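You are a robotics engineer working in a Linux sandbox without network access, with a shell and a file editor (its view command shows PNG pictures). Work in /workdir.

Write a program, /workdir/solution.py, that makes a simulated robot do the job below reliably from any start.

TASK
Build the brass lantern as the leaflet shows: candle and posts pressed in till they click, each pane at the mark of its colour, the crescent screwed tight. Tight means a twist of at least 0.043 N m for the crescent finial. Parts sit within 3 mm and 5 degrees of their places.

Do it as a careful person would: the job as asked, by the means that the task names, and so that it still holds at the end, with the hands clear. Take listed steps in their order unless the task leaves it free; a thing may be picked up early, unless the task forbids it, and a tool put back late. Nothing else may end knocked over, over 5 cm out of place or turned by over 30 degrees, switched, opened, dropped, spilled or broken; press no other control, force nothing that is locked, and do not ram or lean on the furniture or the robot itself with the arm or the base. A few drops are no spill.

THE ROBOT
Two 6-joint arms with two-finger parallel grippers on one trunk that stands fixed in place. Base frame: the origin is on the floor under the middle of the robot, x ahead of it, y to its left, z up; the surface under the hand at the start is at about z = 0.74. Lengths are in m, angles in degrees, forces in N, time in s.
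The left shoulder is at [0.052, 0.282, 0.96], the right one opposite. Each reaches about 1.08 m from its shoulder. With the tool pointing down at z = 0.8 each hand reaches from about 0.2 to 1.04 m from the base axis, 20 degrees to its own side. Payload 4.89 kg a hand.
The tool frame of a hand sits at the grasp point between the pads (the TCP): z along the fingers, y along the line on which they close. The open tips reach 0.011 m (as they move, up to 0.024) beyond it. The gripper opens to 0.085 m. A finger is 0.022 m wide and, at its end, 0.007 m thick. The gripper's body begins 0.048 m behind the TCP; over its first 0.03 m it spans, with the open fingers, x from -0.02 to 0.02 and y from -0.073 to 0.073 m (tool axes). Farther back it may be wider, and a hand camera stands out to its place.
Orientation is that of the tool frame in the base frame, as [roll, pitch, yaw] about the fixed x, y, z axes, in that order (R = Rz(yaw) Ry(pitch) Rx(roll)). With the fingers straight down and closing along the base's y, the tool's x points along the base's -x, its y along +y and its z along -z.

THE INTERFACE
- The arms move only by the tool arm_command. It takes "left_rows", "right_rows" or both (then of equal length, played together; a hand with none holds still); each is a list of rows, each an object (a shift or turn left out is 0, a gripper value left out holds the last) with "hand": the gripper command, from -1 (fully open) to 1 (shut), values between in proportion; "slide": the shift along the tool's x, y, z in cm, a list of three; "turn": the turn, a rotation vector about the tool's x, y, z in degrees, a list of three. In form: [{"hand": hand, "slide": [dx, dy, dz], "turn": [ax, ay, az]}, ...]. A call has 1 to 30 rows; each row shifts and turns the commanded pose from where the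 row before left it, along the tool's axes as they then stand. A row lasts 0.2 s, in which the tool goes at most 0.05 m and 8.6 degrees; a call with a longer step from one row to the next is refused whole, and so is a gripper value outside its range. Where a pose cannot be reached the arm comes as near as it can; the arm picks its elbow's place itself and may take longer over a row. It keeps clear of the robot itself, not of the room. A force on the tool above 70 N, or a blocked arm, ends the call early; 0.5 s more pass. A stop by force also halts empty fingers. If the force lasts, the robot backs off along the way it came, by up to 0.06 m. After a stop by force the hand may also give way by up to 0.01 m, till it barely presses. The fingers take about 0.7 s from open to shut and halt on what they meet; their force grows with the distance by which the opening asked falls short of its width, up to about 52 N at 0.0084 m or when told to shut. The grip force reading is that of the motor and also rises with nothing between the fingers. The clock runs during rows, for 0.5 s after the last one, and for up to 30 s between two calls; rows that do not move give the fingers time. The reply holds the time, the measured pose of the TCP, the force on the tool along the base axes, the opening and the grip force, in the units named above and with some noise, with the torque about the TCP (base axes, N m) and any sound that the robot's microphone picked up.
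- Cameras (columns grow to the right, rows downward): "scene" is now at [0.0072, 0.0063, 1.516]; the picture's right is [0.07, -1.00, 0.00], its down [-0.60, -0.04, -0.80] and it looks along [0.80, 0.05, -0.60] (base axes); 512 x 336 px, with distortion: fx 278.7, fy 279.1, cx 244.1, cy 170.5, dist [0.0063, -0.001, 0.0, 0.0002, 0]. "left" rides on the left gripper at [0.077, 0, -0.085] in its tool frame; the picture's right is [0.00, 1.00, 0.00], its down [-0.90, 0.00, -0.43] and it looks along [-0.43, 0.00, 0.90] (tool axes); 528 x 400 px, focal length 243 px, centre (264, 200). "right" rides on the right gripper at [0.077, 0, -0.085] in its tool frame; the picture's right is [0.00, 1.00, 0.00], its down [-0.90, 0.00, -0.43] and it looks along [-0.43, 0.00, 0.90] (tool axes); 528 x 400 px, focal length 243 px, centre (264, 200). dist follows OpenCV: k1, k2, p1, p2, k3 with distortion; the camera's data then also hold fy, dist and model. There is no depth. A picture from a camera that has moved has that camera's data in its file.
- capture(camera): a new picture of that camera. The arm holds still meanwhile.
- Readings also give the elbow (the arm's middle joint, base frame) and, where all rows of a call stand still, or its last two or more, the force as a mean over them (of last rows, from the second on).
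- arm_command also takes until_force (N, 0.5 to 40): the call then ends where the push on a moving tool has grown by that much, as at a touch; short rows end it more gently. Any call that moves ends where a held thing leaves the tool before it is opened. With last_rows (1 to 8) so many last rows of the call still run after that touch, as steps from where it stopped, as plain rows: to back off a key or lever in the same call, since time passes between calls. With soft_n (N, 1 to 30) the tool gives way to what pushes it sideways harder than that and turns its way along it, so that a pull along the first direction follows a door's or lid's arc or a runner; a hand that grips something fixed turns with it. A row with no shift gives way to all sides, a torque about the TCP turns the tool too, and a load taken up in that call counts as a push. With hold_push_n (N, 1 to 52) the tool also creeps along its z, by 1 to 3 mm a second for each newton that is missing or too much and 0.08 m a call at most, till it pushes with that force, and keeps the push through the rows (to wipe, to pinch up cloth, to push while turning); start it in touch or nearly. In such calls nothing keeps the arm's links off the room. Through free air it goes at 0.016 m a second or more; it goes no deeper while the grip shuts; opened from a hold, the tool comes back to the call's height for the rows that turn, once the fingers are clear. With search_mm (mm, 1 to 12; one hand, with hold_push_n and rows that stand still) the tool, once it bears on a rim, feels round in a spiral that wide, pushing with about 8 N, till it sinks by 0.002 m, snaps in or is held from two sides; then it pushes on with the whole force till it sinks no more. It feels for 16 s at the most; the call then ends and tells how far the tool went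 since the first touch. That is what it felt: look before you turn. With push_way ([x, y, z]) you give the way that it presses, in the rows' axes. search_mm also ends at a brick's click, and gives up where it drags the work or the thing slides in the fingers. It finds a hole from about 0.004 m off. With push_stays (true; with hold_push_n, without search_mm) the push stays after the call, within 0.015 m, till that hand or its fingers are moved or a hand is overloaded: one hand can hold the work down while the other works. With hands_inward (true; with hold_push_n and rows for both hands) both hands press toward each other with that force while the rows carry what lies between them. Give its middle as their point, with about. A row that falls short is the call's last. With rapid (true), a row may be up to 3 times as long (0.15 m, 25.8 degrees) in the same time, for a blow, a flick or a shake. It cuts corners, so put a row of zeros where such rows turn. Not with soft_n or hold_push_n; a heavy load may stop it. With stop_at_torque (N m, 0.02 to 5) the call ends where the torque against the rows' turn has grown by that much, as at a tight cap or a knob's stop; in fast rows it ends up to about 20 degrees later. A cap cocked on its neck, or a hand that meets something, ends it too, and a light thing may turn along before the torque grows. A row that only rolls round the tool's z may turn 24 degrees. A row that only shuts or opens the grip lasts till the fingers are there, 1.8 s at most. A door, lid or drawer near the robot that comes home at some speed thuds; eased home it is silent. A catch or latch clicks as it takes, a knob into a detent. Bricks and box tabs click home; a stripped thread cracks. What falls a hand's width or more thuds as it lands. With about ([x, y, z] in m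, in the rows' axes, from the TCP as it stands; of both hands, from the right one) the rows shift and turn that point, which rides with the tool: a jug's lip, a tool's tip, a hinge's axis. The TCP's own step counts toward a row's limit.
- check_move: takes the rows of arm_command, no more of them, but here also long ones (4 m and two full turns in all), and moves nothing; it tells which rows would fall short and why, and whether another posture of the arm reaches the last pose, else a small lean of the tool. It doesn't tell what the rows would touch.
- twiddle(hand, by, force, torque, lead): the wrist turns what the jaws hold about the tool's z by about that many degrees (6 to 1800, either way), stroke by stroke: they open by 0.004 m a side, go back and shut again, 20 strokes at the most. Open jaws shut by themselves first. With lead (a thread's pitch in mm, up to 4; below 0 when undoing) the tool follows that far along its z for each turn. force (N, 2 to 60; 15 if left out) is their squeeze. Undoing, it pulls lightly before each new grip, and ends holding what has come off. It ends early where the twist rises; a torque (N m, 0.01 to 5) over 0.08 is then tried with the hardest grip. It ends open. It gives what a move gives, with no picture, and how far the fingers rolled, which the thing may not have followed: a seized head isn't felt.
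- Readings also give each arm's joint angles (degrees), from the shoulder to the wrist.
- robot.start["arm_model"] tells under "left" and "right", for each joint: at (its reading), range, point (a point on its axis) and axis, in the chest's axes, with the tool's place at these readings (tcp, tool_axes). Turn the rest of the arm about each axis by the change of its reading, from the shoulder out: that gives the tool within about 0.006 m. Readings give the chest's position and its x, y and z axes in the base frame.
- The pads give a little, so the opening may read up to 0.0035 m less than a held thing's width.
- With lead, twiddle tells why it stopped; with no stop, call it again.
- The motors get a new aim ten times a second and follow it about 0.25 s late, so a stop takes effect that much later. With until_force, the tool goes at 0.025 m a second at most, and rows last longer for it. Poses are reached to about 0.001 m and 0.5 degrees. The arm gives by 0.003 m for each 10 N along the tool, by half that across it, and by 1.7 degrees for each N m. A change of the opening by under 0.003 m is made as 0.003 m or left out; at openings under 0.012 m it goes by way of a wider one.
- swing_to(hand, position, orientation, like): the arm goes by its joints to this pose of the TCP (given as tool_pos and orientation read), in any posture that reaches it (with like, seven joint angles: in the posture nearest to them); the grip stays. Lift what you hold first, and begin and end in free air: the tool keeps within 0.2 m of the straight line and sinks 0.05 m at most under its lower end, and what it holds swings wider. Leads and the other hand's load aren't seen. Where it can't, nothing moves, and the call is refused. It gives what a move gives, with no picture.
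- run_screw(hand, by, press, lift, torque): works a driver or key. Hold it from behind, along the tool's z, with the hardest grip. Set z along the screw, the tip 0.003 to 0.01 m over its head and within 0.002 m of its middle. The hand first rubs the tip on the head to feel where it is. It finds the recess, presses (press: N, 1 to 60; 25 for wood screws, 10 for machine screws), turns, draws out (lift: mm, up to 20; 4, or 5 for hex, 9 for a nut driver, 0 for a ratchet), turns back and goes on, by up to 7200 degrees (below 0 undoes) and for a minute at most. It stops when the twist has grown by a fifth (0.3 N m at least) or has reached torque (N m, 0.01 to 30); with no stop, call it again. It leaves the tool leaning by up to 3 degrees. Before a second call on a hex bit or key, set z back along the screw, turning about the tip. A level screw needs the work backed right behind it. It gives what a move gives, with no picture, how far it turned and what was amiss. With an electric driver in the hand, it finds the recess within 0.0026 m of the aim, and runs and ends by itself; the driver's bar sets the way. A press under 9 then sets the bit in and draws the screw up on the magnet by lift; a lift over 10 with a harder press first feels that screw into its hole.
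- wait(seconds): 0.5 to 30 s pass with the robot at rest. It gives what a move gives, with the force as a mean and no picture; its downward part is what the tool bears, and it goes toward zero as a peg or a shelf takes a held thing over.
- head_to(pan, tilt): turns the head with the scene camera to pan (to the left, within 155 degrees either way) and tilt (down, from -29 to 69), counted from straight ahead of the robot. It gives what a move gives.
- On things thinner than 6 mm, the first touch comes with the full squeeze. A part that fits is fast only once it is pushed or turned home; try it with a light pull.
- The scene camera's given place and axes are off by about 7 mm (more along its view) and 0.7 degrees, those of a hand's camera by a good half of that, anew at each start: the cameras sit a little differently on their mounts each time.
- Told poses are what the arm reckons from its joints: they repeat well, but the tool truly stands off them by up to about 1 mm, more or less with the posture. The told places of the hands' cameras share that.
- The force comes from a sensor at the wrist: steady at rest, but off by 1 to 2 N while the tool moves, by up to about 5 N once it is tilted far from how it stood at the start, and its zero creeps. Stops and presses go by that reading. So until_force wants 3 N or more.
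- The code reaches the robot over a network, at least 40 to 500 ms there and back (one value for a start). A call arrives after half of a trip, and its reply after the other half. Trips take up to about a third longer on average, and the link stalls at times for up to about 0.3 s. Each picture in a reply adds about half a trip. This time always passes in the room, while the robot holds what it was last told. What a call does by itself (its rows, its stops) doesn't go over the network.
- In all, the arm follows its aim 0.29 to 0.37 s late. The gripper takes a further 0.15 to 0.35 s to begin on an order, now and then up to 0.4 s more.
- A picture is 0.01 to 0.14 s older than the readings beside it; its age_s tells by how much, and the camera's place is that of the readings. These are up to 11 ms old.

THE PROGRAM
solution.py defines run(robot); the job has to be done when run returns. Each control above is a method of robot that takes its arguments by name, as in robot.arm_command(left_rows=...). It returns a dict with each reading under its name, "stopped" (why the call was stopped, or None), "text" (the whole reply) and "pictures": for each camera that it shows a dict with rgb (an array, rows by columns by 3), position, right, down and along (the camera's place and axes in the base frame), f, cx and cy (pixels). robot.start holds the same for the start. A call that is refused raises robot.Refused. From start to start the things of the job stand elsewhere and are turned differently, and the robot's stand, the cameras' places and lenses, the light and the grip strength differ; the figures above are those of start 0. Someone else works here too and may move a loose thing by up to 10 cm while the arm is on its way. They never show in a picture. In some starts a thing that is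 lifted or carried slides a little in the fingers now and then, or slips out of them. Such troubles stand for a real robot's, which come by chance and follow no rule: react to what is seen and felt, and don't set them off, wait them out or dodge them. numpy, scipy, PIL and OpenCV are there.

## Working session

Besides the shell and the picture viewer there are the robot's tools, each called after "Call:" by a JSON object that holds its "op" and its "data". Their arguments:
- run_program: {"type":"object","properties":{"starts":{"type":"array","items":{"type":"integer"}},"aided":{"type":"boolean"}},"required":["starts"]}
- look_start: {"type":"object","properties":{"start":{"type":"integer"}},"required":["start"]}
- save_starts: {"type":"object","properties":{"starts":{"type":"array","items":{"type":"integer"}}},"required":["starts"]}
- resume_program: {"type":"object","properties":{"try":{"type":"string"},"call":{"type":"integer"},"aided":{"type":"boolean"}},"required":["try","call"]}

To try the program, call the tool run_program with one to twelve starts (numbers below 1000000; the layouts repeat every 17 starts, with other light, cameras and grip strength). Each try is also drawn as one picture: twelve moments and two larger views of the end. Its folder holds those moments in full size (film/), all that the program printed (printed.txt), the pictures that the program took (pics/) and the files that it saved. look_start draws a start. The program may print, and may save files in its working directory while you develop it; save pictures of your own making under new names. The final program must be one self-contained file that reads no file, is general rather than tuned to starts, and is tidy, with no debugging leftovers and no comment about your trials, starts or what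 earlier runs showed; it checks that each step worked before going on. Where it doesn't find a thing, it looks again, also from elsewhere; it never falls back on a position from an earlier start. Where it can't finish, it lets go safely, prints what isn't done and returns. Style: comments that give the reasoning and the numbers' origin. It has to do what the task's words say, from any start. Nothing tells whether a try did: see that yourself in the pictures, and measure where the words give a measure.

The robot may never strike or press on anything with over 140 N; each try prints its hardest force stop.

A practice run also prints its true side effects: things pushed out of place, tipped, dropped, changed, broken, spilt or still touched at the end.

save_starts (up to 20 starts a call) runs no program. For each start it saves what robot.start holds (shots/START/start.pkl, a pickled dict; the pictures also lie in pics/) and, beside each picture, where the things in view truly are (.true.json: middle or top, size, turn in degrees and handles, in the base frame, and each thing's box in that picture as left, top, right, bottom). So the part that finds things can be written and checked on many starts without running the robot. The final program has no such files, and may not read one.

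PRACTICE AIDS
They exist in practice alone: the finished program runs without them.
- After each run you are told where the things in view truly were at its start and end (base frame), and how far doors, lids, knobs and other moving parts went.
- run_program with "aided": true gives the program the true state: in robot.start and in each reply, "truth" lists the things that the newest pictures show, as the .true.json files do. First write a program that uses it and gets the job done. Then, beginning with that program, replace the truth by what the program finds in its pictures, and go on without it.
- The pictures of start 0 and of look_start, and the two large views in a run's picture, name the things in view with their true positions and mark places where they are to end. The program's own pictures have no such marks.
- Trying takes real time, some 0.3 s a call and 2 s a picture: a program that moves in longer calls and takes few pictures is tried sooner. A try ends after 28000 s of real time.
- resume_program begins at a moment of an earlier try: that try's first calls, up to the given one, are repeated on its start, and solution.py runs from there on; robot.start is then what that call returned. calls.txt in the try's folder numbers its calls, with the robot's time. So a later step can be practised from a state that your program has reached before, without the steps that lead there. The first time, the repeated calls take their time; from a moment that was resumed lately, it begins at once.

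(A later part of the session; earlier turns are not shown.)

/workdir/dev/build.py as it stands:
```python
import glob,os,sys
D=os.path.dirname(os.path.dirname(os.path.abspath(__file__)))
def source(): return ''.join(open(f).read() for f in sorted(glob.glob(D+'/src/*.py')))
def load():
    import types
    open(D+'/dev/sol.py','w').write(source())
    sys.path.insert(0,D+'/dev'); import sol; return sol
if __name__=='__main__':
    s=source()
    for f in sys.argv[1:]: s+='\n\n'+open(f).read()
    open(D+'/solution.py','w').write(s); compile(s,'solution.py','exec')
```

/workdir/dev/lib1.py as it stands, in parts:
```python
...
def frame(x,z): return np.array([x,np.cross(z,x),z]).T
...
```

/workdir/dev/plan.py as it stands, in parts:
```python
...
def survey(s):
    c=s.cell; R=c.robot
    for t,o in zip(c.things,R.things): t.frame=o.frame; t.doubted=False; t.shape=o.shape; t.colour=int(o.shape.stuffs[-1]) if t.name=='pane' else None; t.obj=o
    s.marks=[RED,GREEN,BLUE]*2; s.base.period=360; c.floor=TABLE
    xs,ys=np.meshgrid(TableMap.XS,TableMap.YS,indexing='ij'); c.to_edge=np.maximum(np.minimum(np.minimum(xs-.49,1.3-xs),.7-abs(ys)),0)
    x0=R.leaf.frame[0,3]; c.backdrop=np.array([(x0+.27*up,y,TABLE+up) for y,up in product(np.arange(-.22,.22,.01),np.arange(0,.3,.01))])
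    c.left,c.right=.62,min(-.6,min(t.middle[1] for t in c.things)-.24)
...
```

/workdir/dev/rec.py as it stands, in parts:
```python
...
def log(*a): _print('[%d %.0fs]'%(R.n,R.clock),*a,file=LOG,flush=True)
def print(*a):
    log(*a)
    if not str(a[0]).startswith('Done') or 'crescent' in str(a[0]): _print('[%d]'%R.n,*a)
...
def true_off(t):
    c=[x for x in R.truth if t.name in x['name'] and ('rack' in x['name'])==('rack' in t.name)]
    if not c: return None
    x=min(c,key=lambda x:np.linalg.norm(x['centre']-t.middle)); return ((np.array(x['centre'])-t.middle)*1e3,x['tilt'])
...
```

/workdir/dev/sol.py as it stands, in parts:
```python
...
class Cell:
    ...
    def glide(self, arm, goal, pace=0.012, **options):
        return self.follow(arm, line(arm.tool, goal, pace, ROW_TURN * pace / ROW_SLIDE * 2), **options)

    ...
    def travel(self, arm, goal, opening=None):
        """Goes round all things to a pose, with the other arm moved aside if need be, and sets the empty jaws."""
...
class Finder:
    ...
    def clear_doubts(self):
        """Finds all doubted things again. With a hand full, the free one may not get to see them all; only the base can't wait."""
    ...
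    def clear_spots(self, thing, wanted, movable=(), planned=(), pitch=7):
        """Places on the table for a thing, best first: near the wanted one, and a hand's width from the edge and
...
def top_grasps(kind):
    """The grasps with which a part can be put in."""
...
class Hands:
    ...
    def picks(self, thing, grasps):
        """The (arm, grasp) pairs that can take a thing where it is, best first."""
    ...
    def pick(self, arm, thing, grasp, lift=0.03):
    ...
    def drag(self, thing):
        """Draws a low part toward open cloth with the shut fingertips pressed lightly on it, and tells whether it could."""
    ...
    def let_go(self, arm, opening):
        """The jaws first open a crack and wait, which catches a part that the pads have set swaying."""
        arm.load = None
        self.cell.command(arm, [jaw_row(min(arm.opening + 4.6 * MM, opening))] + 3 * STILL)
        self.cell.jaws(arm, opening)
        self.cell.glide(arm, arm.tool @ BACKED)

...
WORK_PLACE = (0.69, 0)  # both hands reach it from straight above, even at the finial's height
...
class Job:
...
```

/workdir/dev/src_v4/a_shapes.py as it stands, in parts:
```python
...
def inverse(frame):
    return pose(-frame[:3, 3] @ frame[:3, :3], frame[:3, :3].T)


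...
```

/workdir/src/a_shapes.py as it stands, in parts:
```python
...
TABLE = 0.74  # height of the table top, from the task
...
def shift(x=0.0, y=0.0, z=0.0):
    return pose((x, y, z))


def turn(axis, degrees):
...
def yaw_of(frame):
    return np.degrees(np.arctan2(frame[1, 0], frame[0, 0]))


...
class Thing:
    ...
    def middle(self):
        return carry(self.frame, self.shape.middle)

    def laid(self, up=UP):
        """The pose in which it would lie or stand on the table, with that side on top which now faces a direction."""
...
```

```bash
cd /workdir; cat src/g_job.py
```

```text
# ---------------------------------------------------------------------------------------------
# The job
# ---------------------------------------------------------------------------------------------

# Where the parts' feet end up in the base's frame, felt by the hands on the finished lantern.
CANDLE_SEAT, CROWN_SEAT, DOME_SEAT, FINIAL_SEAT = (shift(z=mm * MM) for mm in (12.5, 108, 113.8, 187.8))
POST_SEATS = [turn("z", 60 * corner) @ shift(SOCKET_RADIUS, 0, 14.5 * MM) for corner in range(6)]
PANE_SEATS = [turn("z", 30 + 60 * side) @ shift(SLOT_RADIUS, 0, 12 * MM) @ turn("z", 90) for side in range(6)]
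THREAD = 6.5 * MM  # the finial's way down the stud, about six turns
WORK_PLACE = (0.69, 0)  # both hands reach it from straight above, even at the finial's height
# Where to feel for a place that a part has missed (mm, mm, degrees); the lead-ins are over 1 mm wide.
FEELS = [(0, 0, 0), (0, 0, 2.5), (0, 0, -2.5), (1.3, 0, 0), (-1.3, 0, 0), (0, 1.3, 0), (0, -1.3, 0), (0, 0, 5), (0, 0, -5),
         (2.5, 0, 0), (-2.5, 0, 0), (1.3, 2.2, 0), (-1.3, -2.2, 0), (-1.3, 2.2, 0), (1.3, -2.2, 0)]
TRIES = 14


class Job:
    def __init__(self, robot):
        self.cell = Cell(robot)
        self.finder = Finder(self.cell)
        self.hands = Hands(self.cell, self.finder)
        self.base = self.finder.base
        self.to_do = ["base", "candle", "posts", "panes", "crown", "dome", "crescent"]

    def persist(self, step, *args):
        """Repeats a step until it works; each try begins from what the last one left."""
        for self.cell.setbacks in range(TRIES):
            try:
                self.finder.clear_doubts()
                return step(*args)
            except Trouble as trouble:
                if self.cell.setbacks == TRIES - 1 or isinstance(trouble, Lost):
                    raise
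                print(f"Trying again: {trouble}.")

    def build(self):
        finder, loose = self.finder, self.finder.loose
        finder.survey()
        self.persist(self.place_base)
        self.persist(finder.calibrate)
        self.done("base")
        self.add(loose["candle"], CANDLE_SEAT)
        self.done("candle")
        # The racks' near rows first, and the places farthest from the rack first, so that the hand passes over little.
        for post, seat in zip(sorted(finder.posts, key=lambda post: post.middle[0]), self.far_first(POST_SEATS, finder.posts)):
            self.add(post, POST_SEATS[seat])
        self.done("posts")
        free = self.far_first(PANE_SEATS, finder.panes)
        for pane in sorted(finder.panes, key=lambda pane: pane.middle[0]):
            side = next(side for side in free if finder.marks[side] == pane.colour)
            free.remove(side)
            self.add(pane, PANE_SEATS[side])
        self.done("panes")
        for name, step, seat in (("crown", "crown", CROWN_SEAT), ("dome", "dome", DOME_SEAT), ("finial", "crescent", FINIAL_SEAT)):
            self.add(loose[name], seat)
            self.done(step)

    def far_first(self, seats, parts):
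        rack = np.mean([part.middle for part in parts], 0)
        return sorted(range(len(seats)), key=lambda k: -np.linalg.norm((self.base.frame @ seats[k])[:3, 3] - rack))

    def add(self, thing, seat):
        thing.berths.append((self.base, seat))
        self.persist(self.install, thing, seat)

    def done(self, step):
        self.to_do.remove(step)
        print(f"Done: {step}.")

    def place_base(self):
        """Sets the base where both hands reach it and there is room round it, if need be by moving loose parts."""
        finder, loose = self.finder, list(self.finder.loose.values())
        spot = finder.clear_spots(self.base, WORK_PLACE, movable=loose)[0]
        site = Thing("base", on_table(*spot, yaw_of(self.base.frame)))
        for thing in loose:
            nearest = np.linalg.norm(carry(thing.frame, thing.shape.skin)[:, :2] - spot, axis=1).min()
            if self.cell.holder(thing) or nearest < 0.1 + 0.03 * (thing.name == "dome"):
                self.move(thing, finder.clear_spots(thing, thing.middle[:2], planned=[site]))
                finder.clear_doubts()
        if self.cell.holder(self.base) or apart(self.base.frame, site.frame)[0] > 0.025:
            self.move(self.base, [spot] + finder.clear_spots(self.base, spot))

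    def move(self, thing, spots):
        if not self.cell.holder(thing):
            arm, grasp = next(self.hands.picks(thing, top_grasps(thing.kind) + side_grasps(thing)), (None, None))
            if not arm:
                drawn = thing.kind.depth and not thing.on and self.hands.drag(thing)
                raise Trouble(f"the {thing.name} had to be drawn into the open" if drawn else f"no hand can grip the {thing.name}")
            self.hands.pick(arm, thing, grasp, lift=0.016)
        self.hands.set_down(self.cell.holder(thing), spots)

    def approach(self, arm, thing, in_hand, seat):
        """The seat, turned as suits the arm, and the way from it to where the part is shown to the cameras.
        None if the hand has no room there."""
        kind, space = thing.kind, Space(self.cell, arm, spared=[thing])
        width, room = kind.top_grip[2] * MM, kind.top_grip[3] * MM

        def tool_for(turned):
            return self.base.frame @ turned @ inverse(in_hand)

        def cost(turned):
            roll = arm.side * joints_for(arm.side, tool_for(turned))[5]
            return abs(roll + 140) if kind.name == "finial" else arm.effort(tool_for(turned)) + abs(roll) / 400

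        for turned in sorted((seat @ turn("z", angle) for angle in range(0, 360, kind.period)), key=cost):
            tool = tool_for(turned)
            if lean_of(tool) > 135 and space.gap_at([tool, tool @ shift(z=-0.02), tool @ BACKED], width + 2 * room) > CLEAR:
                outward = self.base.frame[:3, :2] @ seat[:2, 3] if seat[:2, 3].any() else -tool[:3, 0] * [1, 1, 0]
                for aside, above in ((kind.aside, 0.02), (0.6 * kind.aside, 0.03), (0, 0.04)):
                    away = shift(*(aside * outward / np.linalg.norm(outward) + (kind.depth + above) * UP))
                    if space.gap_at([away @ tool], width, carry(in_hand, thing.shape.coarse_skin)) > (TIGHT if aside else 0):
                        return turned, away
        return None

    def handing(self, giver, thing, given, opening, seat):
        """A grasp for the other hand and a pose for handing over, or None."""
        grasps = [grasp for grasp in top_grasps(thing.kind) if grasp.cost < 0.05 and share(given, opening, grasp)]
        # Best with the taker's jaws square to the giver's.
        for grasp in sorted(grasps, key=lambda grasp: round(abs(grasp.tool[:3, 1] @ given[:3, 1]), 1))[:4]:
            if self.approach(giver.other, thing, inverse(grasp.tool), seat):
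                frame = self.hands.meeting(giver, thing, given, grasp)
                if frame is not None:
                    return grasp, frame
        return None

    def take(self, thing, seat):
        """Gets a part into a hand that can put it in: directly, by way of the other hand, or from a better place."""
        hands = self.hands
        for arm, grasp in hands.picks(thing, top_grasps(thing.kind)):
            if self.approach(arm, thing, inverse(grasp.tool), seat):
                return hands.pick(arm, thing, grasp)
        for arm, grasp in hands.picks(thing, side_grasps(thing)):
            if self.handing(arm, thing, grasp.tool, grasp.width, seat):
                return hands.pick(arm, thing, grasp)
        self.move(thing, self.finder.clear_spots(thing, WORK_PLACE))
        raise Trouble(f"the {thing.name} had to be moved to where it can be gripped well")

    def install(self, thing, seat):
        cell = self.cell
        if not thing.home:
            if cell.holder(thing) and cell.holder(thing).attempts > 2:
                self.put_back(cell.holder(thing))
                raise Trouble(f"the {thing.name} is to be gripped anew")
            if not cell.holder(thing):
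                self.take(thing, seat)
            arm = cell.holder(thing)
            arm.attempts += 1
            if not self.approach(arm, thing, arm.in_hand, seat):
                handing = self.handing(arm, thing, inverse(arm.in_hand), arm.opening, seat)
                if not handing:
                    self.put_back(arm)
                    raise Trouble(f"the {thing.name} can't be put in as it is held")
                self.hands.hand_over(arm, *handing)
                arm.other.attempts += 1
            self.insert(cell.holder(thing), thing, seat)
        if thing.kind.press and not thing.clicked:
            self.push_home(thing)
        self.check(thing)

    def watch(self, arm, tools):
        """Brings the other hand's camera to where it adds most to the arm's own, clear of the arm's coming poses.
        The load will be measured at the first two of them."""
        cell, watcher, thing = self.cell, arm.other, arm.load
        swept = np.vstack([arm.balls(tool, arm.opening + 0.02) for tool in tools])
        space = Space(cell, watcher, spared=[thing], beside=swept)
        point = np.mean([(tool @ arm.in_hand)[:3, 3] for tool in tools[:2]], 0) + 0.03 * UP
        stations = [watcher.tool] + [viewpoint(point, heading * watcher.side, tilt, distance) for heading, tilt, distance
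                                     in product((0, 30, 60, 90, 115), (20, 35), (0.23, 0.29))]
        stations = [station for station in stations if space.gap_at([station], FULL_OPENING) > 0.015]
        costs = np.array([0.25 * watcher.effort(station) + cell.whim() for station in stations])
        for tool in tools[:2]:
            thing.frame = tool @ arm.in_hand
            own = evidence(Sight(arm.eye, tool, arm.balls(tool)), thing, cell.things)
            for k, station in enumerate(stations):
                sight = Sight(watcher.eye, station, np.vstack([arm.balls(tool), watcher.balls(station, FULL_OPENING)]))
                costs[k] += 0.5 * vagueness(own + evidence(sight, thing, cell.things), thing)
        thing.frame = arm.tool @ arm.in_hand
        for k in np.argsort(costs):
            if k == 0 and stations[0] is watcher.tool or cell.go(watcher, stations[k]):
                if watcher.opening < FULL_OPENING - 3 * MM:
                    cell.jaws(watcher, FULL_OPENING)
                return
        cell.park(watcher)

    def insert(self, arm, thing, seat):
        """Measures the load beside its place and again just over it, lowers it in, and lets go."""
        cell, hands, kind = self.cell, self.hands, thing.kind
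        approach = self.approach(arm, thing, arm.in_hand, seat)
        if not approach:
            raise Trouble(f"the {thing.name} can't be put in as it is held")
        (seat, away), poised, screwed = approach, shift(z=kind.depth + 0.006), kind.name == "finial"

        def tool_at(offset, feel=np.eye(4)):
            return offset @ self.base.frame @ seat @ feel @ inverse(arm.in_hand)

        cell.travel(arm, tool_at(away))
        self.watch(arm, [arm.tool, tool_at(poised), tool_at(np.eye(4)) @ BACKED]
                   + [tool_at(np.eye(4)) @ turn("z", roll) for roll in range(0, 360, 45 if screwed else 360)])
        if not hands.measure(arm, arm, True, self.base) and arm.attempts < 3:  # in the end the touch has to tell
            raise Trouble(f"the {thing.name} can't be made out in the hand")
        cell.glide(arm, tool_at(away))
        if cell.glide(arm, tool_at(poised), 0.005, until_force=TOUCH):
            cell.glide(arm, tool_at(away), 0.005)
            raise Trouble(f"the {thing.name} met something on the way to its place")
        hands.measure(arm, arm, False, self.base)
        # A first miss more likely comes of a slide in the fingers, which calls for measuring anew.
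        for x, y, twist in [feel for feel in FEELS if kind.period != ROUND or not feel[2]] if arm.attempts > 1 else FEELS[:1]:
            feel = shift(x * MM, y * MM) @ turn("z", twist)
            cell.trim(arm, tool_at(poised, feel), arm.in_hand[:3, 3])
            thing.home, thing.clicked = self.press(arm, tool_at(shift(z=THREAD * screwed), feel), bool(kind.press))
            if thing.home:
                break
            cell.glide(arm, shift(z=max(tool_at(poised)[2, 3] - arm.tool[2, 3], 0.005)) @ arm.tool, 0.004)
        else:
            cell.glide(arm, shift(z=0.012) @ arm.tool, 0.004)
            raise Trouble(f"the {thing.name} didn't go in")
        if screwed:
            self.screw(arm)
        thing.on, thing.frame = self.base, thing.frame if screwed else self.base.frame @ seat
        hands.let_go(arm, (kind.top_grip[2] + 2 * kind.top_grip[3]) * MM)

    def press(self, arm, seated, clicks):
        """Lowers the tool toward its seated pose, giving way sideways. Tells whether the part got down into
        its place, and whether it clicked."""
        cell = self.cell
        cell.command(arm, STILL)
        rest, cell.heard = arm.force, []
        cell.glide(arm, shift(z=-0.002) @ seated, 0.0012, until_force=TOUCH)
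        cell.command(arm, STILL)
        for _ in range(30):
            push, height = arm.force - rest, arm.tool[2, 3] - seated[2, 3]
            clicked = any("snap" in sound for sound in cell.heard)
            # Heights are known to about 2 mm, an unclicked part stands 1.5 mm high, and the rims are 8 to 16 mm up.
            # A click takes up to 45 N; on a rim 8 N are enough to know.
            down = height < (5.5 if clicks else 3) * MM and push[2] > 2
            if (clicked or push[2] > 48 if clicks else down) or height < -0.01 or push[2] > 8 and not down:
                break
            sideways = np.clip(GIVE_ACROSS * push[:2], -MM, MM) * (abs(push[:2]) > 1)
            sink = 2.5 if push[2] < 1 else 1.8 if clicks and down else 1
            cell.follow(arm, [shift(*sideways, -sink * MM) @ arm.tool], settle=True)
        push = arm.force - rest
        cell.follow(arm, [shift(*GIVE_ACROSS * push[:2], GIVE_ALONG * max(push[2] - 1.5, 0)) @ arm.tool], settle=True)
        return down or clicked, clicked

    def push_home(self, thing):
        """Presses a part in with the fingertips on its shoulder, for when it slides in the grip before it clicks."""
        cell, (level, opening) = self.cell, thing.kind.press
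        grasps = [Grasp(turn("z", spin) @ turn("y", tilt) @ DOWN, (0, 0, (level + 0.5) * MM), level * MM, opening, 7)
                  for spin, tilt in product(range(0, 360, ROUND), (0, 12, -12))]
        arm, grasp = next(self.hands.picks(thing, grasps), (None, None))
        if not arm:
            raise Trouble(f"no hand can press on the {thing.name}")
        seated = thing.frame @ grasp.tool
        cell.travel(arm, seated @ BACKED, grasp.opening)
        cell.glide(arm, seated @ shift(z=-0.004), 0.005, until_force=TOUCH)
        cell.jaws(arm, opening * MM)
        thing.clicked = self.press(arm, seated, True)[1]
        cell.glide(arm, arm.tool @ shift(z=-0.003))
        self.hands.let_go(arm, grasp.opening)
        if not thing.clicked:
            raise Trouble(f"the {thing.name} didn't click")

    def check(self, thing):
        """Makes sure by both cameras that the part has stayed where the hand felt it go in."""
        cell, place = self.cell, thing.frame
        lantern = Guess([other for other in cell.group(self.base) if other is not thing], (2, 2, 0, 0, 0, 1))
        part, within = Guess([thing], (1, 1, 1, 2, 2, 3), shift(*place[:3, 3])), inverse(self.base.frame) @ place
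        fit([part, lantern], [cell.look(arm) for arm in cell.arms], cell.things, 6)
        off = np.linalg.norm(thing.middle - carry(self.base.frame @ within, thing.shape.middle))
        if thing.clicked:
            thing.frame = self.base.frame @ within
        elif thing.name != "finial" and part.points > 40 and (off > 4.5 * MM or part.support < 0.25):
            thing.home, thing.doubted = False, part.support < SUPPORTED
            raise Trouble(f"the {thing.name} isn't seen in its place")
        return off, part.support

    def screw(self, arm):
        """Turns the finial down with a light push till it is tight. If it tightens too soon, or not at all,
        it has not taken the thread well and is taken off again."""
        cell, finial = self.cell, arm.load
        stud, finial.home = shift(*finial.frame[:3, 3]), False
        # The first stroke is long and goes round the nut's own axis, so that the thread takes before the hand lets go.
        turns = [stud @ turn("z", -angle) @ inverse(stud) @ arm.tool for angle in np.arange(7, 130 - arm.roll, 7)]
        stopped, strokes = cell.follow(arm, turns, hold_push_n=2, stop_at_torque=0.08), 0
        while not (stopped and self.is_tight(arm)) and strokes < 24:
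            if arm.roll > 110:
                self.regrip(arm, stud, -1)
                strokes += 1
            stopped = cell.command(arm, [{"turn": [0, 0, 10]}] * max(round((130 - arm.roll) / 10), 1), hold_push_n=2, stop_at_torque=0.08)
        # A sound thread takes 11 half turns after the first stroke.
        if 6 < strokes < 24:
            finial.home = True
            return
        for _ in range(strokes + 3 if strokes < 24 else 0):
            if arm.roll < 0:
                self.regrip(arm, stud, 1)
            cell.command(arm, [{"turn": [0, 0, -10]}] * 15, hold_push_n=1)
        cell.glide(arm, shift(z=0.02) @ arm.tool, 0.004)
        raise Trouble("the finial didn't run down its thread")

    def regrip(self, arm, stud, way):
        """The open jaws roll by half a turn, come upright over the stud, and meet the crescent's faces again."""
        cell, finial, arm.load = self.cell, arm.load, None
        cell.jaws(arm, 0.045)
        upright = shift(*stud[:2, 3], arm.tool[2, 3]) @ turn("z", yaw_of(arm.tool @ DOWN)) @ DOWN
        cell.command(arm, [{"turn": [0, 0, 20 * way]}] * 9)
        cell.glide(arm, upright @ turn("z", 180))
        finial.frame = arm.tool @ inverse(top_grasps(finial.kind)[0].tool)
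        arm.hold(finial)
        cell.jaws(arm, 0)

    def is_tight(self, arm):
        """Inches on through the dome's play. 0.12 N m is well over the 0.043 asked and over the sensor's noise."""
        self.cell.command(arm, STILL * 2)
        slack = arm.torque[2]
        for _ in range(14):
            self.cell.command(arm, [{"turn": [0, 0, 1]}] + STILL)
            if arm.torque[2] - slack > 0.12:
                return True
        return False

    def put_back(self, arm):
        self.hands.set_down(arm, self.finder.clear_spots(arm.load, arm.load.middle[:2]))

    def stand_clear(self):
        for arm in self.cell.arms:
            with suppress(Trouble):
                if arm.load:
                    self.put_back(arm)
        for arm in self.cell.arms:
            with suppress(Trouble):
                self.cell.park(arm)


def run(robot):
    job = Job(robot)
    try:
        job.build()
    except (Trouble, robot.Refused) as trouble:
        print(f"Giving up: {trouble}. Not done: {', '.join(job.to_do)}.")
    job.stand_clear()
```

```bash
cd /workdir; cat dev/plan.py; cat dev/rec.py; cat dev/drop.py; cat dev/t39.py
```

```text
# planning only: true places are given, no pictures.  python plan.py seed...  (seed<17: the layout itself)
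from fake import *
import fake
def synth(seed):
    d=np.random.default_rng(seed); have=sorted(int(f[8:-4]) for f in glob.glob('layouts/*.pkl'))
    if seed<17: return _layout(seed)
    while 1:
        L=_layout(have[d.integers(len(have))]); roots=L[:7]
        for k,t in enumerate(roots):
            G=[t]+(L[7:13] if k==1 else L[13:] if k==2 else []); c=shift(*t.frame[:2,3],0)
            others=[o for o in L if o not in G]; P=cKDTree(np.vstack([carry(o.frame,o.shape.coarse_skin)[:,:2] for o in others]))
            for _ in range(60):
                M=shift(*d.normal(0,.035,2),0)@c@turn('z',d.uniform(-180,180))@inverse(c); Q=carry(M@t.frame,t.shape.coarse_skin)[:,:2]; m=(M@t.frame)[:2,3]
                if P.query(Q)[0].min()>.025 and np.hypot(*m)<(1.0 if k in(1,2) else 1.06) and m[0]>.62 and abs(m[1])<.44 and Q[:,0].max()<1.09:
                    for o in G: o.frame=M@o.frame
                    break
        return L
_layout=fake.layout; fake.layout=synth
Fake.pic=lambda s,h:{'rgb':np.zeros((400,528,3),np.uint8)}
class NoView:
    def belies(s,t): return False
Cell.view=lambda s,a,r:NoView()
def nofit(G,*a,**k):
    for g in G: g.points,g.support=100,.9
sol.fit=nofit
def survey(s):
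    c=s.cell; R=c.robot
    for t,o in zip(c.things,R.things): t.frame=o.frame; t.doubted=False; t.shape=o.shape; t.colour=int(o.shape.stuffs[-1]) if t.name=='pane' else None; t.obj=o
    s.marks=[RED,GREEN,BLUE]*2; s.base.period=360; c.floor=TABLE
    xs,ys=np.meshgrid(TableMap.XS,TableMap.YS,indexing='ij'); c.to_edge=np.maximum(np.minimum(np.minimum(xs-.49,1.3-xs),.7-abs(ys)),0)
    x0=R.leaf.frame[0,3]; c.backdrop=np.array([(x0+.27*up,y,TABLE+up) for y,up in product(np.arange(-.22,.22,.01),np.arange(0,.3,.01))])
    c.left,c.right=.62,min(-.6,min(t.middle[1] for t in c.things)-.24)
Finder.survey=survey; Finder.calibrate=lambda s:None
def find_again(s,t): t.frame=t.obj.frame; t.doubted=False
Finder.find_again=find_again
_ho=Hands.hand_over
def ho(s,g,*a): print('  hand over',g.load.name); _ho(s,g,*a)
Hands.hand_over=ho
_p=print
sol.print=lambda *a: None if a[0].startswith('Done') else _p(*a)
if __name__=='__main__':
    for i in sys.argv[1:]:
        t=time.time(); r=Fake(int(i)); print('== layout',i,[(o.name,o.frame[:2,3].round(2).tolist()) for o in r.things[:7]]); run(r); r.report(); print('cpu %.0f'%(time.time()-t),flush=True)
# ---- dev only: logging and recording
import pickle,time,traceback,resource
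np.set_printoptions(precision=1,suppress=True,linewidth=200)
STOP_AFTER=None
class Rec:
    def __init__(s,robot): s.r=robot; s.start=robot.start; s.Refused=robot.Refused; s.n=0; s.clock=0; s.truth=robot.start.get('truth',[]); s.last=robot.start
    def arm_command(s,**k):
        r=s.r.arm_command(**k); s.n+=1; s.clock=r['clock']; s.last=r
        CALLS.append(dict(n=s.n,k={a:b for a,b in k.items()},r={a:b for a,b in r.items() if a not in('pictures','text','truth')}))
        odd={a:b for a,b in r.items() if not a.startswith(('left_','right_','chest','head','right joints','left joints','stopped')) and a not in('stops so far','text','truth','pictures','clock','taken')}
        if odd and odd!={'heard':'snap'}: print('ODD',odd)
        if r['stopped'] and 'as much as was asked' not in r['stopped']: log('STOP',r['stopped'][:200])
        return r
    def capture(s,**k):
        r=s.r.capture(**k); s.n+=1; s.truth=r.get('truth',[]); return r
R=None; PICS=[]; CALLS=[]
LOG=open('log.txt','w'); _print=print
def log(*a): _print('[%d %.0fs]'%(R.n,R.clock),*a,file=LOG,flush=True)
def print(*a):
    log(*a)
    if not str(a[0]).startswith('Done') or 'crescent' in str(a[0]): _print('[%d]'%R.n,*a)
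def state(cell): return [(t.name,t.colour,t.frame,cell.things.index(t.on) if t.on else None,t.doubted) for t in cell.things]
_view=Cell.view
def view(self,arm,reply):
    v=_view(self,arm,reply)
    PICS.append(dict(n=R.n,h=arm.name,tools={a.name:a.tool for a in self.arms},w={a.name:a.opening for a in self.arms},mount=arm.eye.mount,hue=arm.eye.cloth_hue,state=state(self),truth=R.truth,
        load={a.name:self.things.index(a.load) for a in self.arms if a.load}))
    return v
Cell.view=view
def true_off(t):
    c=[x for x in R.truth if t.name in x['name'] and ('rack' in x['name'])==('rack' in t.name)]
    if not c: return None
    x=min(c,key=lambda x:np.linalg.norm(x['centre']-t.middle)); return ((np.array(x['centre'])-t.middle)*1e3,x['tilt'])
def mmdeg(a,b): s=step_between(a,b); return np.r_[s[:3]*1e3,np.degrees(s[3:])]
_fit=fit; LAST=[]
def fit(guesses,*a,**k):
    _fit(guesses,*a,**k); LAST.append([(g.things[0].name,g.points,round(float(g.support),2)) for g in guesses])
def wrap(cls,name,before,after):
    f=getattr(cls,name)
    def g(self,*a,**k):
        b=before(self,*a,**k); LAST.clear()
        r=f(self,*a,**k); after(self,b,r,*a,**k); return r
    setattr(cls,name,g)
no=lambda *a,**k:None
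wrap(Finder,'search',no,lambda s,b,r,t,*a:log('search',t.name,'NOT FOUND' if t.doubted else t.middle*1e3,[l[0][1:] for l in LAST]))
wrap(Finder,'choose',no,lambda s,b,r,t,*a:log('choose',t.name,'NOT FOUND' if t.doubted else '',t.middle*1e3,'axis',t.frame[:3,2].round(2).tolist(),[l[0][1:] for l in LAST],'truth',true_off(t)))
wrap(Finder,'calibrate',no,lambda s,b,r:log('calib',LAST,[mmdeg(MOUNT,a.eye.mount) for a in s.cell.arms],'base',s.base.middle*1e3,true_off(s.base)))
wrap(Finder,'survey',no,lambda s,b,r:log('survey',LAST[-1],[mmdeg(MOUNT,a.eye.mount) for a in s.cell.arms],s.marks))
wrap(Hands,'pick',lambda s,a,t,g,**k:t.frame,lambda s,b,r,a,t,g,**k:log('pick',t.name,a.name,'tilt %.0f'%(180-lean_of(a.tool)),'w %.1f'%(a.opening*1e3),LAST,'F',a.force))
wrap(Hands,'measure',lambda s,a,*k,**kk:(a.in_hand,s.finder.base.frame),lambda s,b,r,a,ref,rough,*k:log(' measure',r,'rough' if rough else 'fine',mmdeg(b[0],a.in_hand),'base',mmdeg(b[1],s.finder.base.frame)[[0,1,5]],' '.join('%d/%.2f'%l[0][1:] for l in LAST),LAST[-1][1:],'truth',true_off(a.load)))
TR=[]
_follow=Cell.follow
def follow(self,arm,tools,settle=False,**o):
    r=_follow(self,arm,tools,settle,**o)
    if settle: TR.append((arm.tool,arm.force))
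    return r
Cell.follow=follow
def pre(s,a,seated,c): TR.clear(); return a.force,((a.tool@a.in_hand)[:2,3]-(seated@a.in_hand)[:2,3])*1e3 if a.load else 0
wrap(Job,'press',pre,lambda s,b,r,a,seated,c:log(' press',r,'start',b[1],' '.join('(%.1f %.1f %.1f|%.0f %.0f %.0f)'%(*(T[:3,3]-seated[:3,3])*1e3,*(F-b[0])) for T,F in TR)))
wrap(Job,'check',no,lambda s,b,r,t:log(' check',t.name,np.round(r[0]*1e3,1),LAST,'truth',true_off(t)))
wrap(Hands,'close_on',no,lambda s,b,r,a,t,g:log(' close',t.name,r,[(round(c['r'][a.name+'_width']*1e3,1),c['r'][a.name+'_ft_force']) for c in CALLS[-3:]]) if not r or a.other.load else 0)
wrap(Job,'is_tight',no,lambda s,b,r,a:log(' tight',r,a.torque[2],a.tool[2,3]))
wrap(Job,'move',no,lambda s,b,r,t,sp:log('moved',t.name,t.middle*1e3))
wrap(Job,'push_home',no,lambda s,b,r,t:print('pushed home',t.name))
_done=Job.done
def done(self,step):
    _done(self,step); log('cpu %.0f mem %.0f'%(time.process_time(),resource.getrusage(0).ru_maxrss/1024))
    pickle.dump(dict(n=R.n,state=state(self.cell),marks=self.finder.marks,mounts=[a.eye.mount for a in self.cell.arms],hues=[a.eye.cloth_hue for a in self.cell.arms]),open('state_%s.pkl'%step,'wb'))
    if step==STOP_AFTER: raise SystemExit
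Job.done=done
_run=run
def run(robot):
    global R; R=Rec(robot)
    try: _run(R)
    except SystemExit: pass
    except Exception: print(traceback.format_exc())
    pickle.dump(PICS,open('views.pkl','wb')); pickle.dump(CALLS,open('calls.pkl','wb'))
# ---- dev only: lets each listed part go once at a random point of its way
DROP={'post':.45,'pane':.55,'candle':.5,'crown':.5,'dome':.5,'finial':.5}; STOP_AFTER=None
DICE=None; SEEN=set(); _go=Cell.go
def go(self,arm,goal,thorough=False):
    global DICE
    if DICE is None: DICE=np.random.default_rng(int(abs(R.start['left_tool_pos'][0]*1e4+R.start['pictures']['left']['rgb'].sum())))
    t=arm.load
    if t and id(t) not in SEEN and t.name in DROP and len(t.berths)>(t.name in('post','pane')):
        way=route(Space(self,arm,beside=arm.other.balls()),goal,self.dice if thorough else None)
        if way:
            SEEN.add(id(t))
            if DICE.random()<DROP[t.name]:
                s=np.cumsum([apart(a,b)[0] for a,b in zip([arm.tool]+way,way)]); k=int(np.searchsorted(s,DICE.random()*s[-1]))
                rows,last=[],arm.tool
                for tool in way[:k+3]:
                    for ahead in line(last,tool,ROW_SLIDE):
                        step,last=step_between(last,ahead),ahead; rows.append({"slide":(100*step[:3]).tolist(),"turn":np.degrees(step[3:]).tolist()})
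                rows[max(len(rows)-4,0)].update(jaw_row(arm.opening+.008))
                log('DROP',t.name,'at %d of %d (%.2f of %.2f m)'%(k,len(way),s[k],s[-1]),(way[k]@arm.in_hand)[:3,3]*1e3)
                arm.load=None; self.command(arm,rows+[{}]*2); arm.load=t; self.jaws(arm,0); log('DROP failed')
    return _go(self,arm,goal,thorough)
Cell.go=go
_add=Job.add
def add(self,thing,seat):
    try: _add(self,thing,seat)
    except Trouble as e:
        print('FAILED',thing.name,e); arm=self.cell.holder(thing)
        if arm: arm.load=None; self.cell.jaws(arm,.085)
        if thing.doubted: self.cell.things.remove(thing)
Job.add=add
from rp import *
import time
class Done(Exception): pass
for run,n,name in(('025_start72',385,'post'),('025_start75',683,'pane'),('025_start80',624,'pane')):
    job=replay(run,n+2); c=job.cell; L,R=c.arms
    P=[p for p in job.P if p['n']>n][0]
    for t,(nm,col,F,on,d) in zip(c.things,P['state']): t.frame,t.on=F,c.things[on] if on is not None else None
    t=next(t for t in c.things if t.name==name and not t.on); print(run,t.middle,c.left,c.right)
    for a in c.arms: a.load=None
    print(' picks',len(list(job.hands.picks(t,side_grasps(t)))))
    c.jaws=lambda *a:None
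    def travel(a,g): print('  travel',a.name,g[:3,3],'tilt',180-lean_of(g),'lowest',(lambda b:(b[:,2]-b[:,3]).min())(hand_balls(g,0))-.03); a.tool=g
    def glide(a,g,*k,**o): print('  glide',(g[:3,3]-a.tool[:3,3])*1e3,o); a.tool=g; return True
    c.travel,c.glide=travel,glide; t0=time.time(); print(job.hands.drag(t),time.time()-t0)
# the carry that dragged the rack
job=replay('025_start74',627); c=job.cell; L,R=c.arms; goto(job,631); t=min(job.finder.panes,key=lambda p:np.linalg.norm(p.middle-R.tool[:3,3])); R.hold(t); goto(job,633)
R.tool=shift(z=.016)@R.tool; R.joints=joints_for(1,R.tool); t.frame=R.tool@R.in_hand
r=[x for x in job.C if x['n']==635][0]['r']; goal=pose(r['right_tool_pos'],Rotation.from_euler('xyz',r['right_orientation'],degrees=True).as_matrix())
sp=Space(c,R,beside=L.balls()); w=route(sp,goal,None); print([((T@R.in_hand)[:3,3]*1e3).round().astype(int).tolist()+[int(sp.snags(T,R.cargo()))] for T in w])
# the rack without two of its panes
job=replay('025_start74',675); c=job.cell; f=job.finder; eyes={}; V=[view_of(p,eyes) for p in job.P if 657<p['n']<=667]; rack=c.things[2]; rack.doubted=True
f.search(rack,V,TableMap(V,f.known()),SURE); print(rack.doubted,rack.middle,f.settle(rack,V,np.zeros(6),True).support,[f.settle(p,V,(1,1,0,2,2,2)).support for p in c.group(rack)[1:]])
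f.take_stock(rack,V); print([p.doubted for p in f.panes],f.settle(rack,V,(3,3,0,0,0,3)).support)
for p in f.panes:
    if p.doubted:
        f.search(p,V,TableMap(V,f.known()),SURE); print(p.colour,p.doubted,p.middle,p.on and p.on.name); f.choose(p,[p.frame]+leaning_poses(p,V,f.known()),V,p.frame[:3,3]); print('   ',p.doubted,p.middle)
```

```bash
cd /workdir; sed -i 's/def find_again(s,t): t.frame=t.obj.frame; t.doubted=False/def find_again(s,t): t.frame=t.obj.frame; t.doubted=False; return True/' dev/plan.py
cat > dev/dragtest.py <<'E'
# ---- dev only: lays a pane and a post on the table and drags them
def build(self):
    f,c,h=self.finder,self.cell,self.hands
    f.survey()
    for t in (min(f.panes,key=lambda p:p.middle[0]),min(f.posts,key=lambda p:p.middle[0])):
        arm,g=next(h.picks(t,top_grasps(t.kind))); h.pick(arm,t,g)
        x,y=f.clear_spots(t,WORK_PLACE)[0]
        goal=shift(x,y,TABLE+.005)@turn('z',yaw_of(t.frame))@turn('x',20)@inverse(arm.in_hand)
        c.travel(arm,shift(z=.03)@goal); c.glide(arm,goal); h.let_go(arm,.04)
        t.frame=t.laid(); t.doubted=True; f.clear_doubts()
        for k in range(2):
            before=t.middle; log('lies',t.name,before*1e3,t.frame[:3,2],true_off(t))
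            _cs=f.clear_spots; want=before[:2]+[(0.07,0.02),(-.03,-.07)][k]; f.clear_spots=lambda *a,**kk:[want]
            n0=len(CALLS); r=h.drag(t); f.clear_spots=_cs
            for x in CALLS[n0:]: log('   ',x['n'],{a:b for a,b in x['k'].items() if 'rows' not in a},[(x['r'][s+'_tool_pos'],x['r'][s+'_ft_force']) for s in ('left','right') if s+'_rows' in x['k']],x['r']['stopped'])
            f.clear_doubts(); print('dragged',t.name,r,(t.middle-before)*1e3,'wanted',(want-before[:2])*1e3)
Job.build=build
E
python dev/build.py dev/rec.py dev/dragtest.py; cd dev; export OMP_NUM_THREADS=1 OPENBLAS_NUM_THREADS=1; nohup python plan.py 2 3 7 12 16 > /tmp/plan1.txt 2>&1 &
```

```text
(no output)
```

Call:
{"op": "run_program", "data": {"starts": [85,86], "aided": true}}

```text
start 85: the program ran to its end; ended at 352 s after 160 calls; force stops 0; side effects: none; picture: runs/026_start85/film.png
truly, at the start (base frame, m): lantern base middle [0.859, -0.035, 0.754], turned -99.0 degrees; red pane middle [0.835, -0.198, 0.798], turned -95.0 degrees; green pane middle [0.888, -0.333, 0.798], turned -95.0 degrees; blue pane middle [0.83, -0.263, 0.798], turned -95.0 degrees; red pane middle [0.893, -0.268, 0.798], turned -95.0 degrees; green pane middle [0.824, -0.328, 0.798], turned -95.0 degrees; blue pane middle [0.899, -0.204, 0.798], turned -95.0 degrees; lantern crown middle [0.995, 0.154, 0.747], turned 96.0 degrees; lantern dome middle [1.006, -0.22, 0.781], turned 52.0 degrees; battery candle middle [0.801, 0.097, 0.758], turned -140.0 degrees; lantern post middle [0.798, 0.333, 0.806], turned -93.0 degrees; lantern post middle [0.795, 0.278, 0.806], turned -93.0 degrees; lantern post middle [0.793, 0.223, 0.806], turned -93.0 degrees; lantern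 post middle [0.854, 0.331, 0.806], turned -93.0 degrees; lantern post middle [0.851, 0.276, 0.806], turned -93.0 degrees; lantern post middle [0.849, 0.221, 0.806], turned -93.0 degrees
truly, at the end (base frame, m): lantern base middle [0.859, -0.035, 0.754], turned -99.0 degrees; red pane middle [0.835, -0.198, 0.798], turned -95.0 degrees; green pane middle [0.888, -0.333, 0.798], turned -95.0 degrees; blue pane middle [0.83, -0.263, 0.798], turned -95.0 degrees; red pane middle [0.893, -0.268, 0.798], turned -95.0 degrees; green pane middle [0.707, -0.056, 0.742], turned -94.0 degrees; blue pane middle [0.899, -0.204, 0.798], turned -95.0 degrees; lantern crown middle [0.995, 0.154, 0.747], turned 96.0 degrees; lantern dome middle [1.006, -0.22, 0.781], turned 52.0 degrees; battery candle middle [0.801, 0.097, 0.758], turned -140.0 degrees; lantern post middle [0.798, 0.333, 0.806], turned -93.0 degrees; lantern post middle [0.795, 0.278, 0.806], turned -93.0 degrees; lantern post middle [0.697, 0.08, 0.746], turned 79.0 degrees; lantern post middle [0.854, 0.331, 0.806], turned -93.0 degrees; lantern post middle [0.851, 0.276, 0.806], turned -93.0 degrees; lantern post middle [0.849, 0.221, 0.806], turned -93.0 degrees
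[80] dragged pane True [68.4 18.5  0. ] wanted [70. 20.]
[104] dragged pane True [-28.5 -70.   -0. ] wanted [-30. -70.]
[136] dragged post False [0. 0. 0.] wanted [70. 20.]
[159] dragged post True [-4.7 -6.3 -0.1] wanted [-30. -70.]

start 86: the program ran to its end; ended at 93 s after 45 calls; force stops 0; side effects: none; picture: runs/026_start86/film.png
truly, at the start (base frame, m): lantern base middle [0.861, 0.01, 0.754], turned -97.0 degrees; red pane middle [0.763, -0.146, 0.798], turned -90.0 degrees; green pane middle [0.827, -0.276, 0.798], turned -90.0 degrees; blue pane middle [0.763, -0.211, 0.798], turned -90.0 degrees; red pane middle [0.827, -0.211, 0.798], turned -90.0 degrees; green pane middle [0.763, -0.276, 0.798], turned -90.0 degrees; blue pane middle [0.827, -0.146, 0.798], turned -90.0 degrees; lantern crown middle [0.993, 0.222, 0.747], turned 84.0 degrees; lantern dome middle [1.027, -0.056, 0.781], turned 164.0 degrees; battery candle middle [0.778, 0.146, 0.758], turned -27.0 degrees; lantern post middle [0.816, 0.349, 0.806], turned -97.0 degrees; lantern post middle [0.809, 0.294, 0.806], turned -97.0 degrees; lantern post middle [0.802, 0.24, 0.806], turned -97.0 degrees; lantern post middle [0.871, 0.342, 0.806], turned -97.0 degrees; lantern post middle [0.865, 0.287, 0.806], turned -97.0 degrees; lantern post middle [0.858, 0.233, 0.806], turned -97.0 degrees
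truly, at the end (base frame, m): lantern base middle [0.861, 0.01, 0.754], turned -97.0 degrees; red pane middle [0.763, -0.146, 0.798], turned -90.0 degrees; green pane middle [0.828, -0.276, 0.798], turned -90.0 degrees; blue pane middle [0.763, -0.211, 0.798], turned -90.0 degrees; red pane middle [0.827, -0.211, 0.798], turned -90.0 degrees; green pane middle [0.764, -0.275, 0.798], turned -90.0 degrees; blue pane middle [0.827, -0.146, 0.798], turned -90.0 degrees; lantern crown middle [0.993, 0.222, 0.747], turned 84.0 degrees; lantern dome middle [1.027, -0.056, 0.781], turned 164.0 degrees; battery candle middle [0.778, 0.146, 0.758], turned -27.0 degrees; lantern post middle [0.816, 0.349, 0.806], turned -97.0 degrees; lantern post middle [0.809, 0.294, 0.806], turned -97.0 degrees; lantern post middle [0.802, 0.24, 0.806], turned -97.0 degrees; lantern post middle [0.871, 0.342, 0.806], turned -97.0 degrees; lantern post middle [0.865, 0.287, 0.806], turned -97.0 degrees; lantern post middle [0.858, 0.233, 0.806], turned -97.0 degrees
[35] Giving up: there is no clear way for the right arm. Not done: base, candle, posts, panes, crown, dome, crescent.
```

```bash
cd /workdir; cut -c1-330 runs/026_start85/log.txt | tail -52; echo; cut -c1-250 runs/026_start86/log.txt | tail -12; cat /tmp/plan1.txt
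```

```text
[26 44s] search base [862.1 -36.4 754. ] [(1516, 0.72), (1514, 0.71), (1496, 0.24)]
[26 44s] search post rack [823.4 279.1 751.8] [(2112, 0.66)]
[26 44s] search pane rack [ 862.1 -267.   753. ] [(2313, 0.69)]
[26 44s] search crown [997.3 155.2 747. ] [(756, 0.91), (757, 0.83), (759, 0.89)]
[26 44s] search dome [1007.7 -221.   781.5] [(341, 0.86), (340, 0.86), (338, 0.77)]
[26 44s] search candle [801.3  97.6 758. ] [(324, 0.86), (209, 0.17), (230, 0.14), (200, 0.19), (207, 0.1), (196, 0.25), (224, 0.24)]
[26 44s] search finial [ 672.2 -224.7  749. ] [(350, 0.8), (350, 0.8)]
[26 44s] survey [('base', 2634, 0.71), ('post rack', 2271, 0.67), ('pane rack', 2477, 0.71), ('crown', 953, 0.92), ('dome', 374, 0.86), ('candle', 428, 0.83), ('finial', 413, 0.77)] [array([ 1.4, -2.2,  3.8, -0.2,  0.1, -0.1]), array([ 4.8, -3. ,  3.1, -0.2,  0.1, -0.4])] [6, 4, 5, 6, 4, 5]
[34 74s] pick pane right tilt 0 w 4.6 [] F [-0.4 -0.2 -0.2]
[49 108s] search pane [668.1  -5.  742.2] [(336, 0.43), (349, 0.8), (348, 0.79), (221, 0.33), (251, 0.22), (228, 0.33), (221, 0.33), (61, 0.19)]
[49 108s] choose pane  [667.6  -5.1 742.2] axis [1.0, -0.06, 0.0] [(346, 0.81), (346, 0.81), (41, 0.09), (48, 0.08), (56, 0.08), (54, 0.08), (49, 0.09), (49, 0.1)] truth (array([-0.6,  0.1, -0.2]), 90)
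[57 124s] choose pane  [668.8  -4.3 742.2] axis [1.0, -0.06, 0.0] [(729, 0.9), (727, 0.89)] truth (array([-1.8, -0.7, -0.2]), 90)
[57 124s] lies pane [668.8  -4.3 742.2] [ 1.  -0.1  0. ] (array([-1.8, -0.7, -0.2]), 90)
[62 141s]     58 {} [([0.6476, -0.0217, 0.8062], [-0.3, 0.6, 0.8])] None
[62 141s]     59 {} [([0.6685, -0.0053, 0.7989], [-0.5, 0.3, 0.4])] None
[62 141s]     60 {'until_force': 4} [([0.6692, -0.0049, 0.7687], [-0.1, 0.4, 0.4])] stopped in row 12 (right hand): the force on the tool changed by as much as was asked; the commanded pose now lies on the row's line, as far along as the tool got
[62 141s]     61 {'hold_push_n': 4, 'push_way': [-0.0017453283658983086, -0.0034906460986588493, 0.9999923845803571]} [([0.7389, 0.0139, 0.7687], [-1.6, 0.5, 3.2])] None
[62 141s]     62 {} [([0.7387, 0.0143, 0.7974], [-0.1, 1.1, -0.4])] None
[72 161s] search pane [738.4  14.3 742.2] [(304, 0.9), (305, 0.9), (305, 0.9), (20, 0.37)]
[72 161s] choose pane  [737.4  14.1 742.3] axis [1.0, -0.05, -0.0] [(290, 0.93), (293, 0.92), (44, 0.07), (46, 0.11), (36, 0.13), (38, 0.14)] truth (array([-0.4, -0.1, -0.3]), 90)
[80 177s] choose pane  [737.2  14.3 742.3] axis [1.0, -0.06, -0.0] [(737, 0.84), (735, 0.84)] truth (array([-0.2, -0.3, -0.3]), 90)
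[80 177s] dragged pane True [68.4 18.5  0. ] wanted [70. 20.]
[80 177s] lies pane [737.2  14.3 742.3] [ 1.  -0.1 -0. ] (array([-0.2, -0.3, -0.3]), 90)
[85 193s]     81 {} [([0.7179, 0.0301, 0.8053], [0.0, -0.2, -2.0])] None
[85 193s]     82 {} [([0.7374, 0.0137, 0.7993], [0.1, -0.1, -0.7])] None
[85 193s]     83 {'until_force': 4} [([0.7369, 0.0128, 0.7683], [0.7, 0.4, 0.7])] stopped in row 12 (left hand): the force on the tool changed by as much as was asked; the commanded pose now lies on the row's line, as far along as the tool got
[85 193s]     84 {'hold_push_n': 4, 'push_way': [-0.0, -0.001745328365898323, 0.9999984769132877]} [([0.707, -0.057, 0.7684], [0.4, 1.4, 3.5])] None
[85 193s]     85 {} [([0.7065, -0.0574, 0.7963], [0.4, 0.4, -0.6])] None
[96 217s] search pane [706.7 -55.7 742.2] [(405, 0.89), (402, 0.89), (402, 0.89), (405, 0.89), (281, 0.48), (38, 0.0)]
[96 217s] choose pane  [706.7 -55.6 742.2] axis [1.0, -0.07, 0.0] [(398, 0.9), (396, 0.91), (40, 0.1), (44, 0.1), (51, 0.07), (44, 0.04)] truth (array([ 0.3, -0.4, -0.2]), 90)
[104 232s] choose pane  [708.6 -55.8 742.3] axis [1.0, -0.06, 0.0] [(725, 0.86), (727, 0.85)] truth (array([-1.6, -0.2, -0.3]), 90)
[104 232s] dragged pane True [-28.5 -70.   -0. ] wanted [-30. -70.]
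[112 249s] pick post left tilt 0 w 12.9 [] F [ 0.6  0.1 -0.7]
[128 283s] search post [703.2  87.1 746.8] [(187, 0.94), (185, 0.87), (176, 0.71), (125, 0.12)]
[128 283s] choose post  [703.3  87.1 746.8] axis [0.98, -0.18, -0.0] [(186, 0.93), (185, 0.93), (24, 0.13), (26, 0.17), (31, 0.09), (30, 0.11), (21, 0.1), (24, 0.15), (25, 0.1), (28, 0.12)] truth (array([-1.3, -1.1, -0.8]), 90)
[136 299s] choose post  [702.5  87.5 746.7] axis [0.98, -0.18, -0.0] [(442, 0.79), (447, 0.66)] truth (array([-0.5, -1.5, -0.7]), 90)
[136 299s] lies post [702.5  87.5 746.7] [ 1.  -0.2 -0. ] (array([-0.5, -1.5, -0.7]), 90)
[136 299s] dragged post False [0. 0. 0.] wanted [70. 20.]
[136 299s] lies post [702.5  87.5 746.7] [ 1.  -0.2 -0. ] (array([-0.5, -1.5, -0.7]), 90)
[141 315s]     137 {} [([0.6833, 0.104, 0.8107], [0.0, -0.7, -1.9])] None
[141 315s]     138 {} [([0.7032, 0.0861, 0.8067], [0.2, 0.1, -0.5])] None
[141 315s]     139 {'until_force': 4} [([0.7035, 0.086, 0.7761], [0.1, -0.1, 0.0])] stopped in row 12 (left hand): the force on the tool changed by as much as was asked; the commanded pose now lies on the row's line, as far along as the tool got
[141 315s]     140 {'hold_push_n': 4, 'push_way': [-0.0017453283658983086, -0.0017453257076118802, 0.9999969538288952]} [([0.6745, 0.0158, 0.7642], [0.7, 2.5, 4.4])] None
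[141 315s]     141 {} [([0.6739, 0.0148, 0.7917], [0.1, 0.4, -0.3])] None
[159 348s] choose post  [697.8  81.2 746.6] axis [0.98, -0.19, -0.0] [(440, 0.79), (440, 0.63)] truth (array([-0.8, -1.2, -0.6]), 90)
[159 348s] dragged post True [-4.7 -6.3 -0.1] wanted [-30. -70.]

[26 39s] search base [862.8  12.4 754. ] [(1551, 0.68), (1513, 0.05), (1542, 0.64), (1515, 0.05), (1574, 0.58)]
[26 39s] search post rack [836.8 292.8 751.8] [(1974, 0.71)]
[26 39s] search pane rack [ 794.9 -212.6  753. ] [(2187, 0.68)]
[26 39s] search crown [994.2 222.7 747. ] [(798, 0.85), (805, 0.85), (802, 0.74)]
[26 39s] search dome [1027.9  -57.3  781.5] [(458, 0.86), (455, 0.86), (447, 0.81)]
[26 39s] search candle [777.6 146.3 758. ] [(307, 0.95), (187, 0.3), (244, 0.27), (239, 0.17), (179, 0.19), (205, 0.12), (231, 0.19), (214, 0.2), (241, 0.13), (255, 0.19), (153, 0.1), (141, 0.12)]
[26 39s] search finial [684.   82.3 749. ] [(327, 0.75), (302, 0.79), (327, 0.75)]
[26 39s] survey [('base', 2688, 0.72), ('post rack', 2080, 0.73), ('pane rack', 2489, 0.67), ('crown', 986, 0.89), ('dome', 537, 0.85), ('candle', 385, 0.9), ('finial', 438, 0.69)] [array([-1.8,  1.6, -8.4, -0.1, -0.6, -0.1]), array([ 0.5,  1.6, -7.1
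[34 69s] pick pane right tilt 0 w 4.3 [] F [-0.4  0.4 -0.7]
[35 71s] Giving up: there is no clear way for the right arm. Not done: base, candle, posts, panes, crown, dome, crescent.
== layout 2 [('base', [0.84, -0.03]), ('post rack', [0.88, 0.32]), ('pane rack', [0.93, -0.26]), ('crown', [1.02, 0.14]), ('dome', [1.0, -0.04]), ('candle', [0.85, 0.19]), ('finial', [0.68, -0.11])]
  hand over candle
!! released in the air pane (np.float64(-0.004266205880732265), False)
Trying again: the pane had to be moved to where it can be gripped well.
!! released in the air pane (np.float64(-0.004266153501255065), False)
Trying again: the pane had to be moved to where it can be gripped well.
!! released in the air pane (np.float64(-0.004266222524299567), False)
Trying again: the pane had to be moved to where it can be gripped well.
  hand over finial
clock 1134 calls 451 pics 0 unseated: [] base [0.702 0.081]
cpu 114
== layout 3 [('base', [0.91, -0.18]), ('post rack', [0.81, 0.13]), ('pane rack', [0.9, -0.45]), ('crown', [0.99, 0.03]), ('dome', [1.06, -0.12]), ('candle', [0.71, -0.07]), ('finial', [0.72, -0.17])]
  hand over candle
  hand over finial
clock 1048 calls 415 pics 0 unseated: [] base [0.618 0.081]
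cpu 124
== layout 7 [('base', [0.91, -0.18]), ('post rack', [0.75, 0.05]), ('pane rack', [0.88, -0.43]), ('crown', [1.0, 0.02]), ('dome', [0.73, -0.17]), ('candle', [0.89, 0.11]), ('finial', [1.07, -0.43])]
  hand over candle
  hand over finial
clock 1043 calls 425 pics 0 unseated: [] base [ 0.681 -0.15 ]
cpu 94
```

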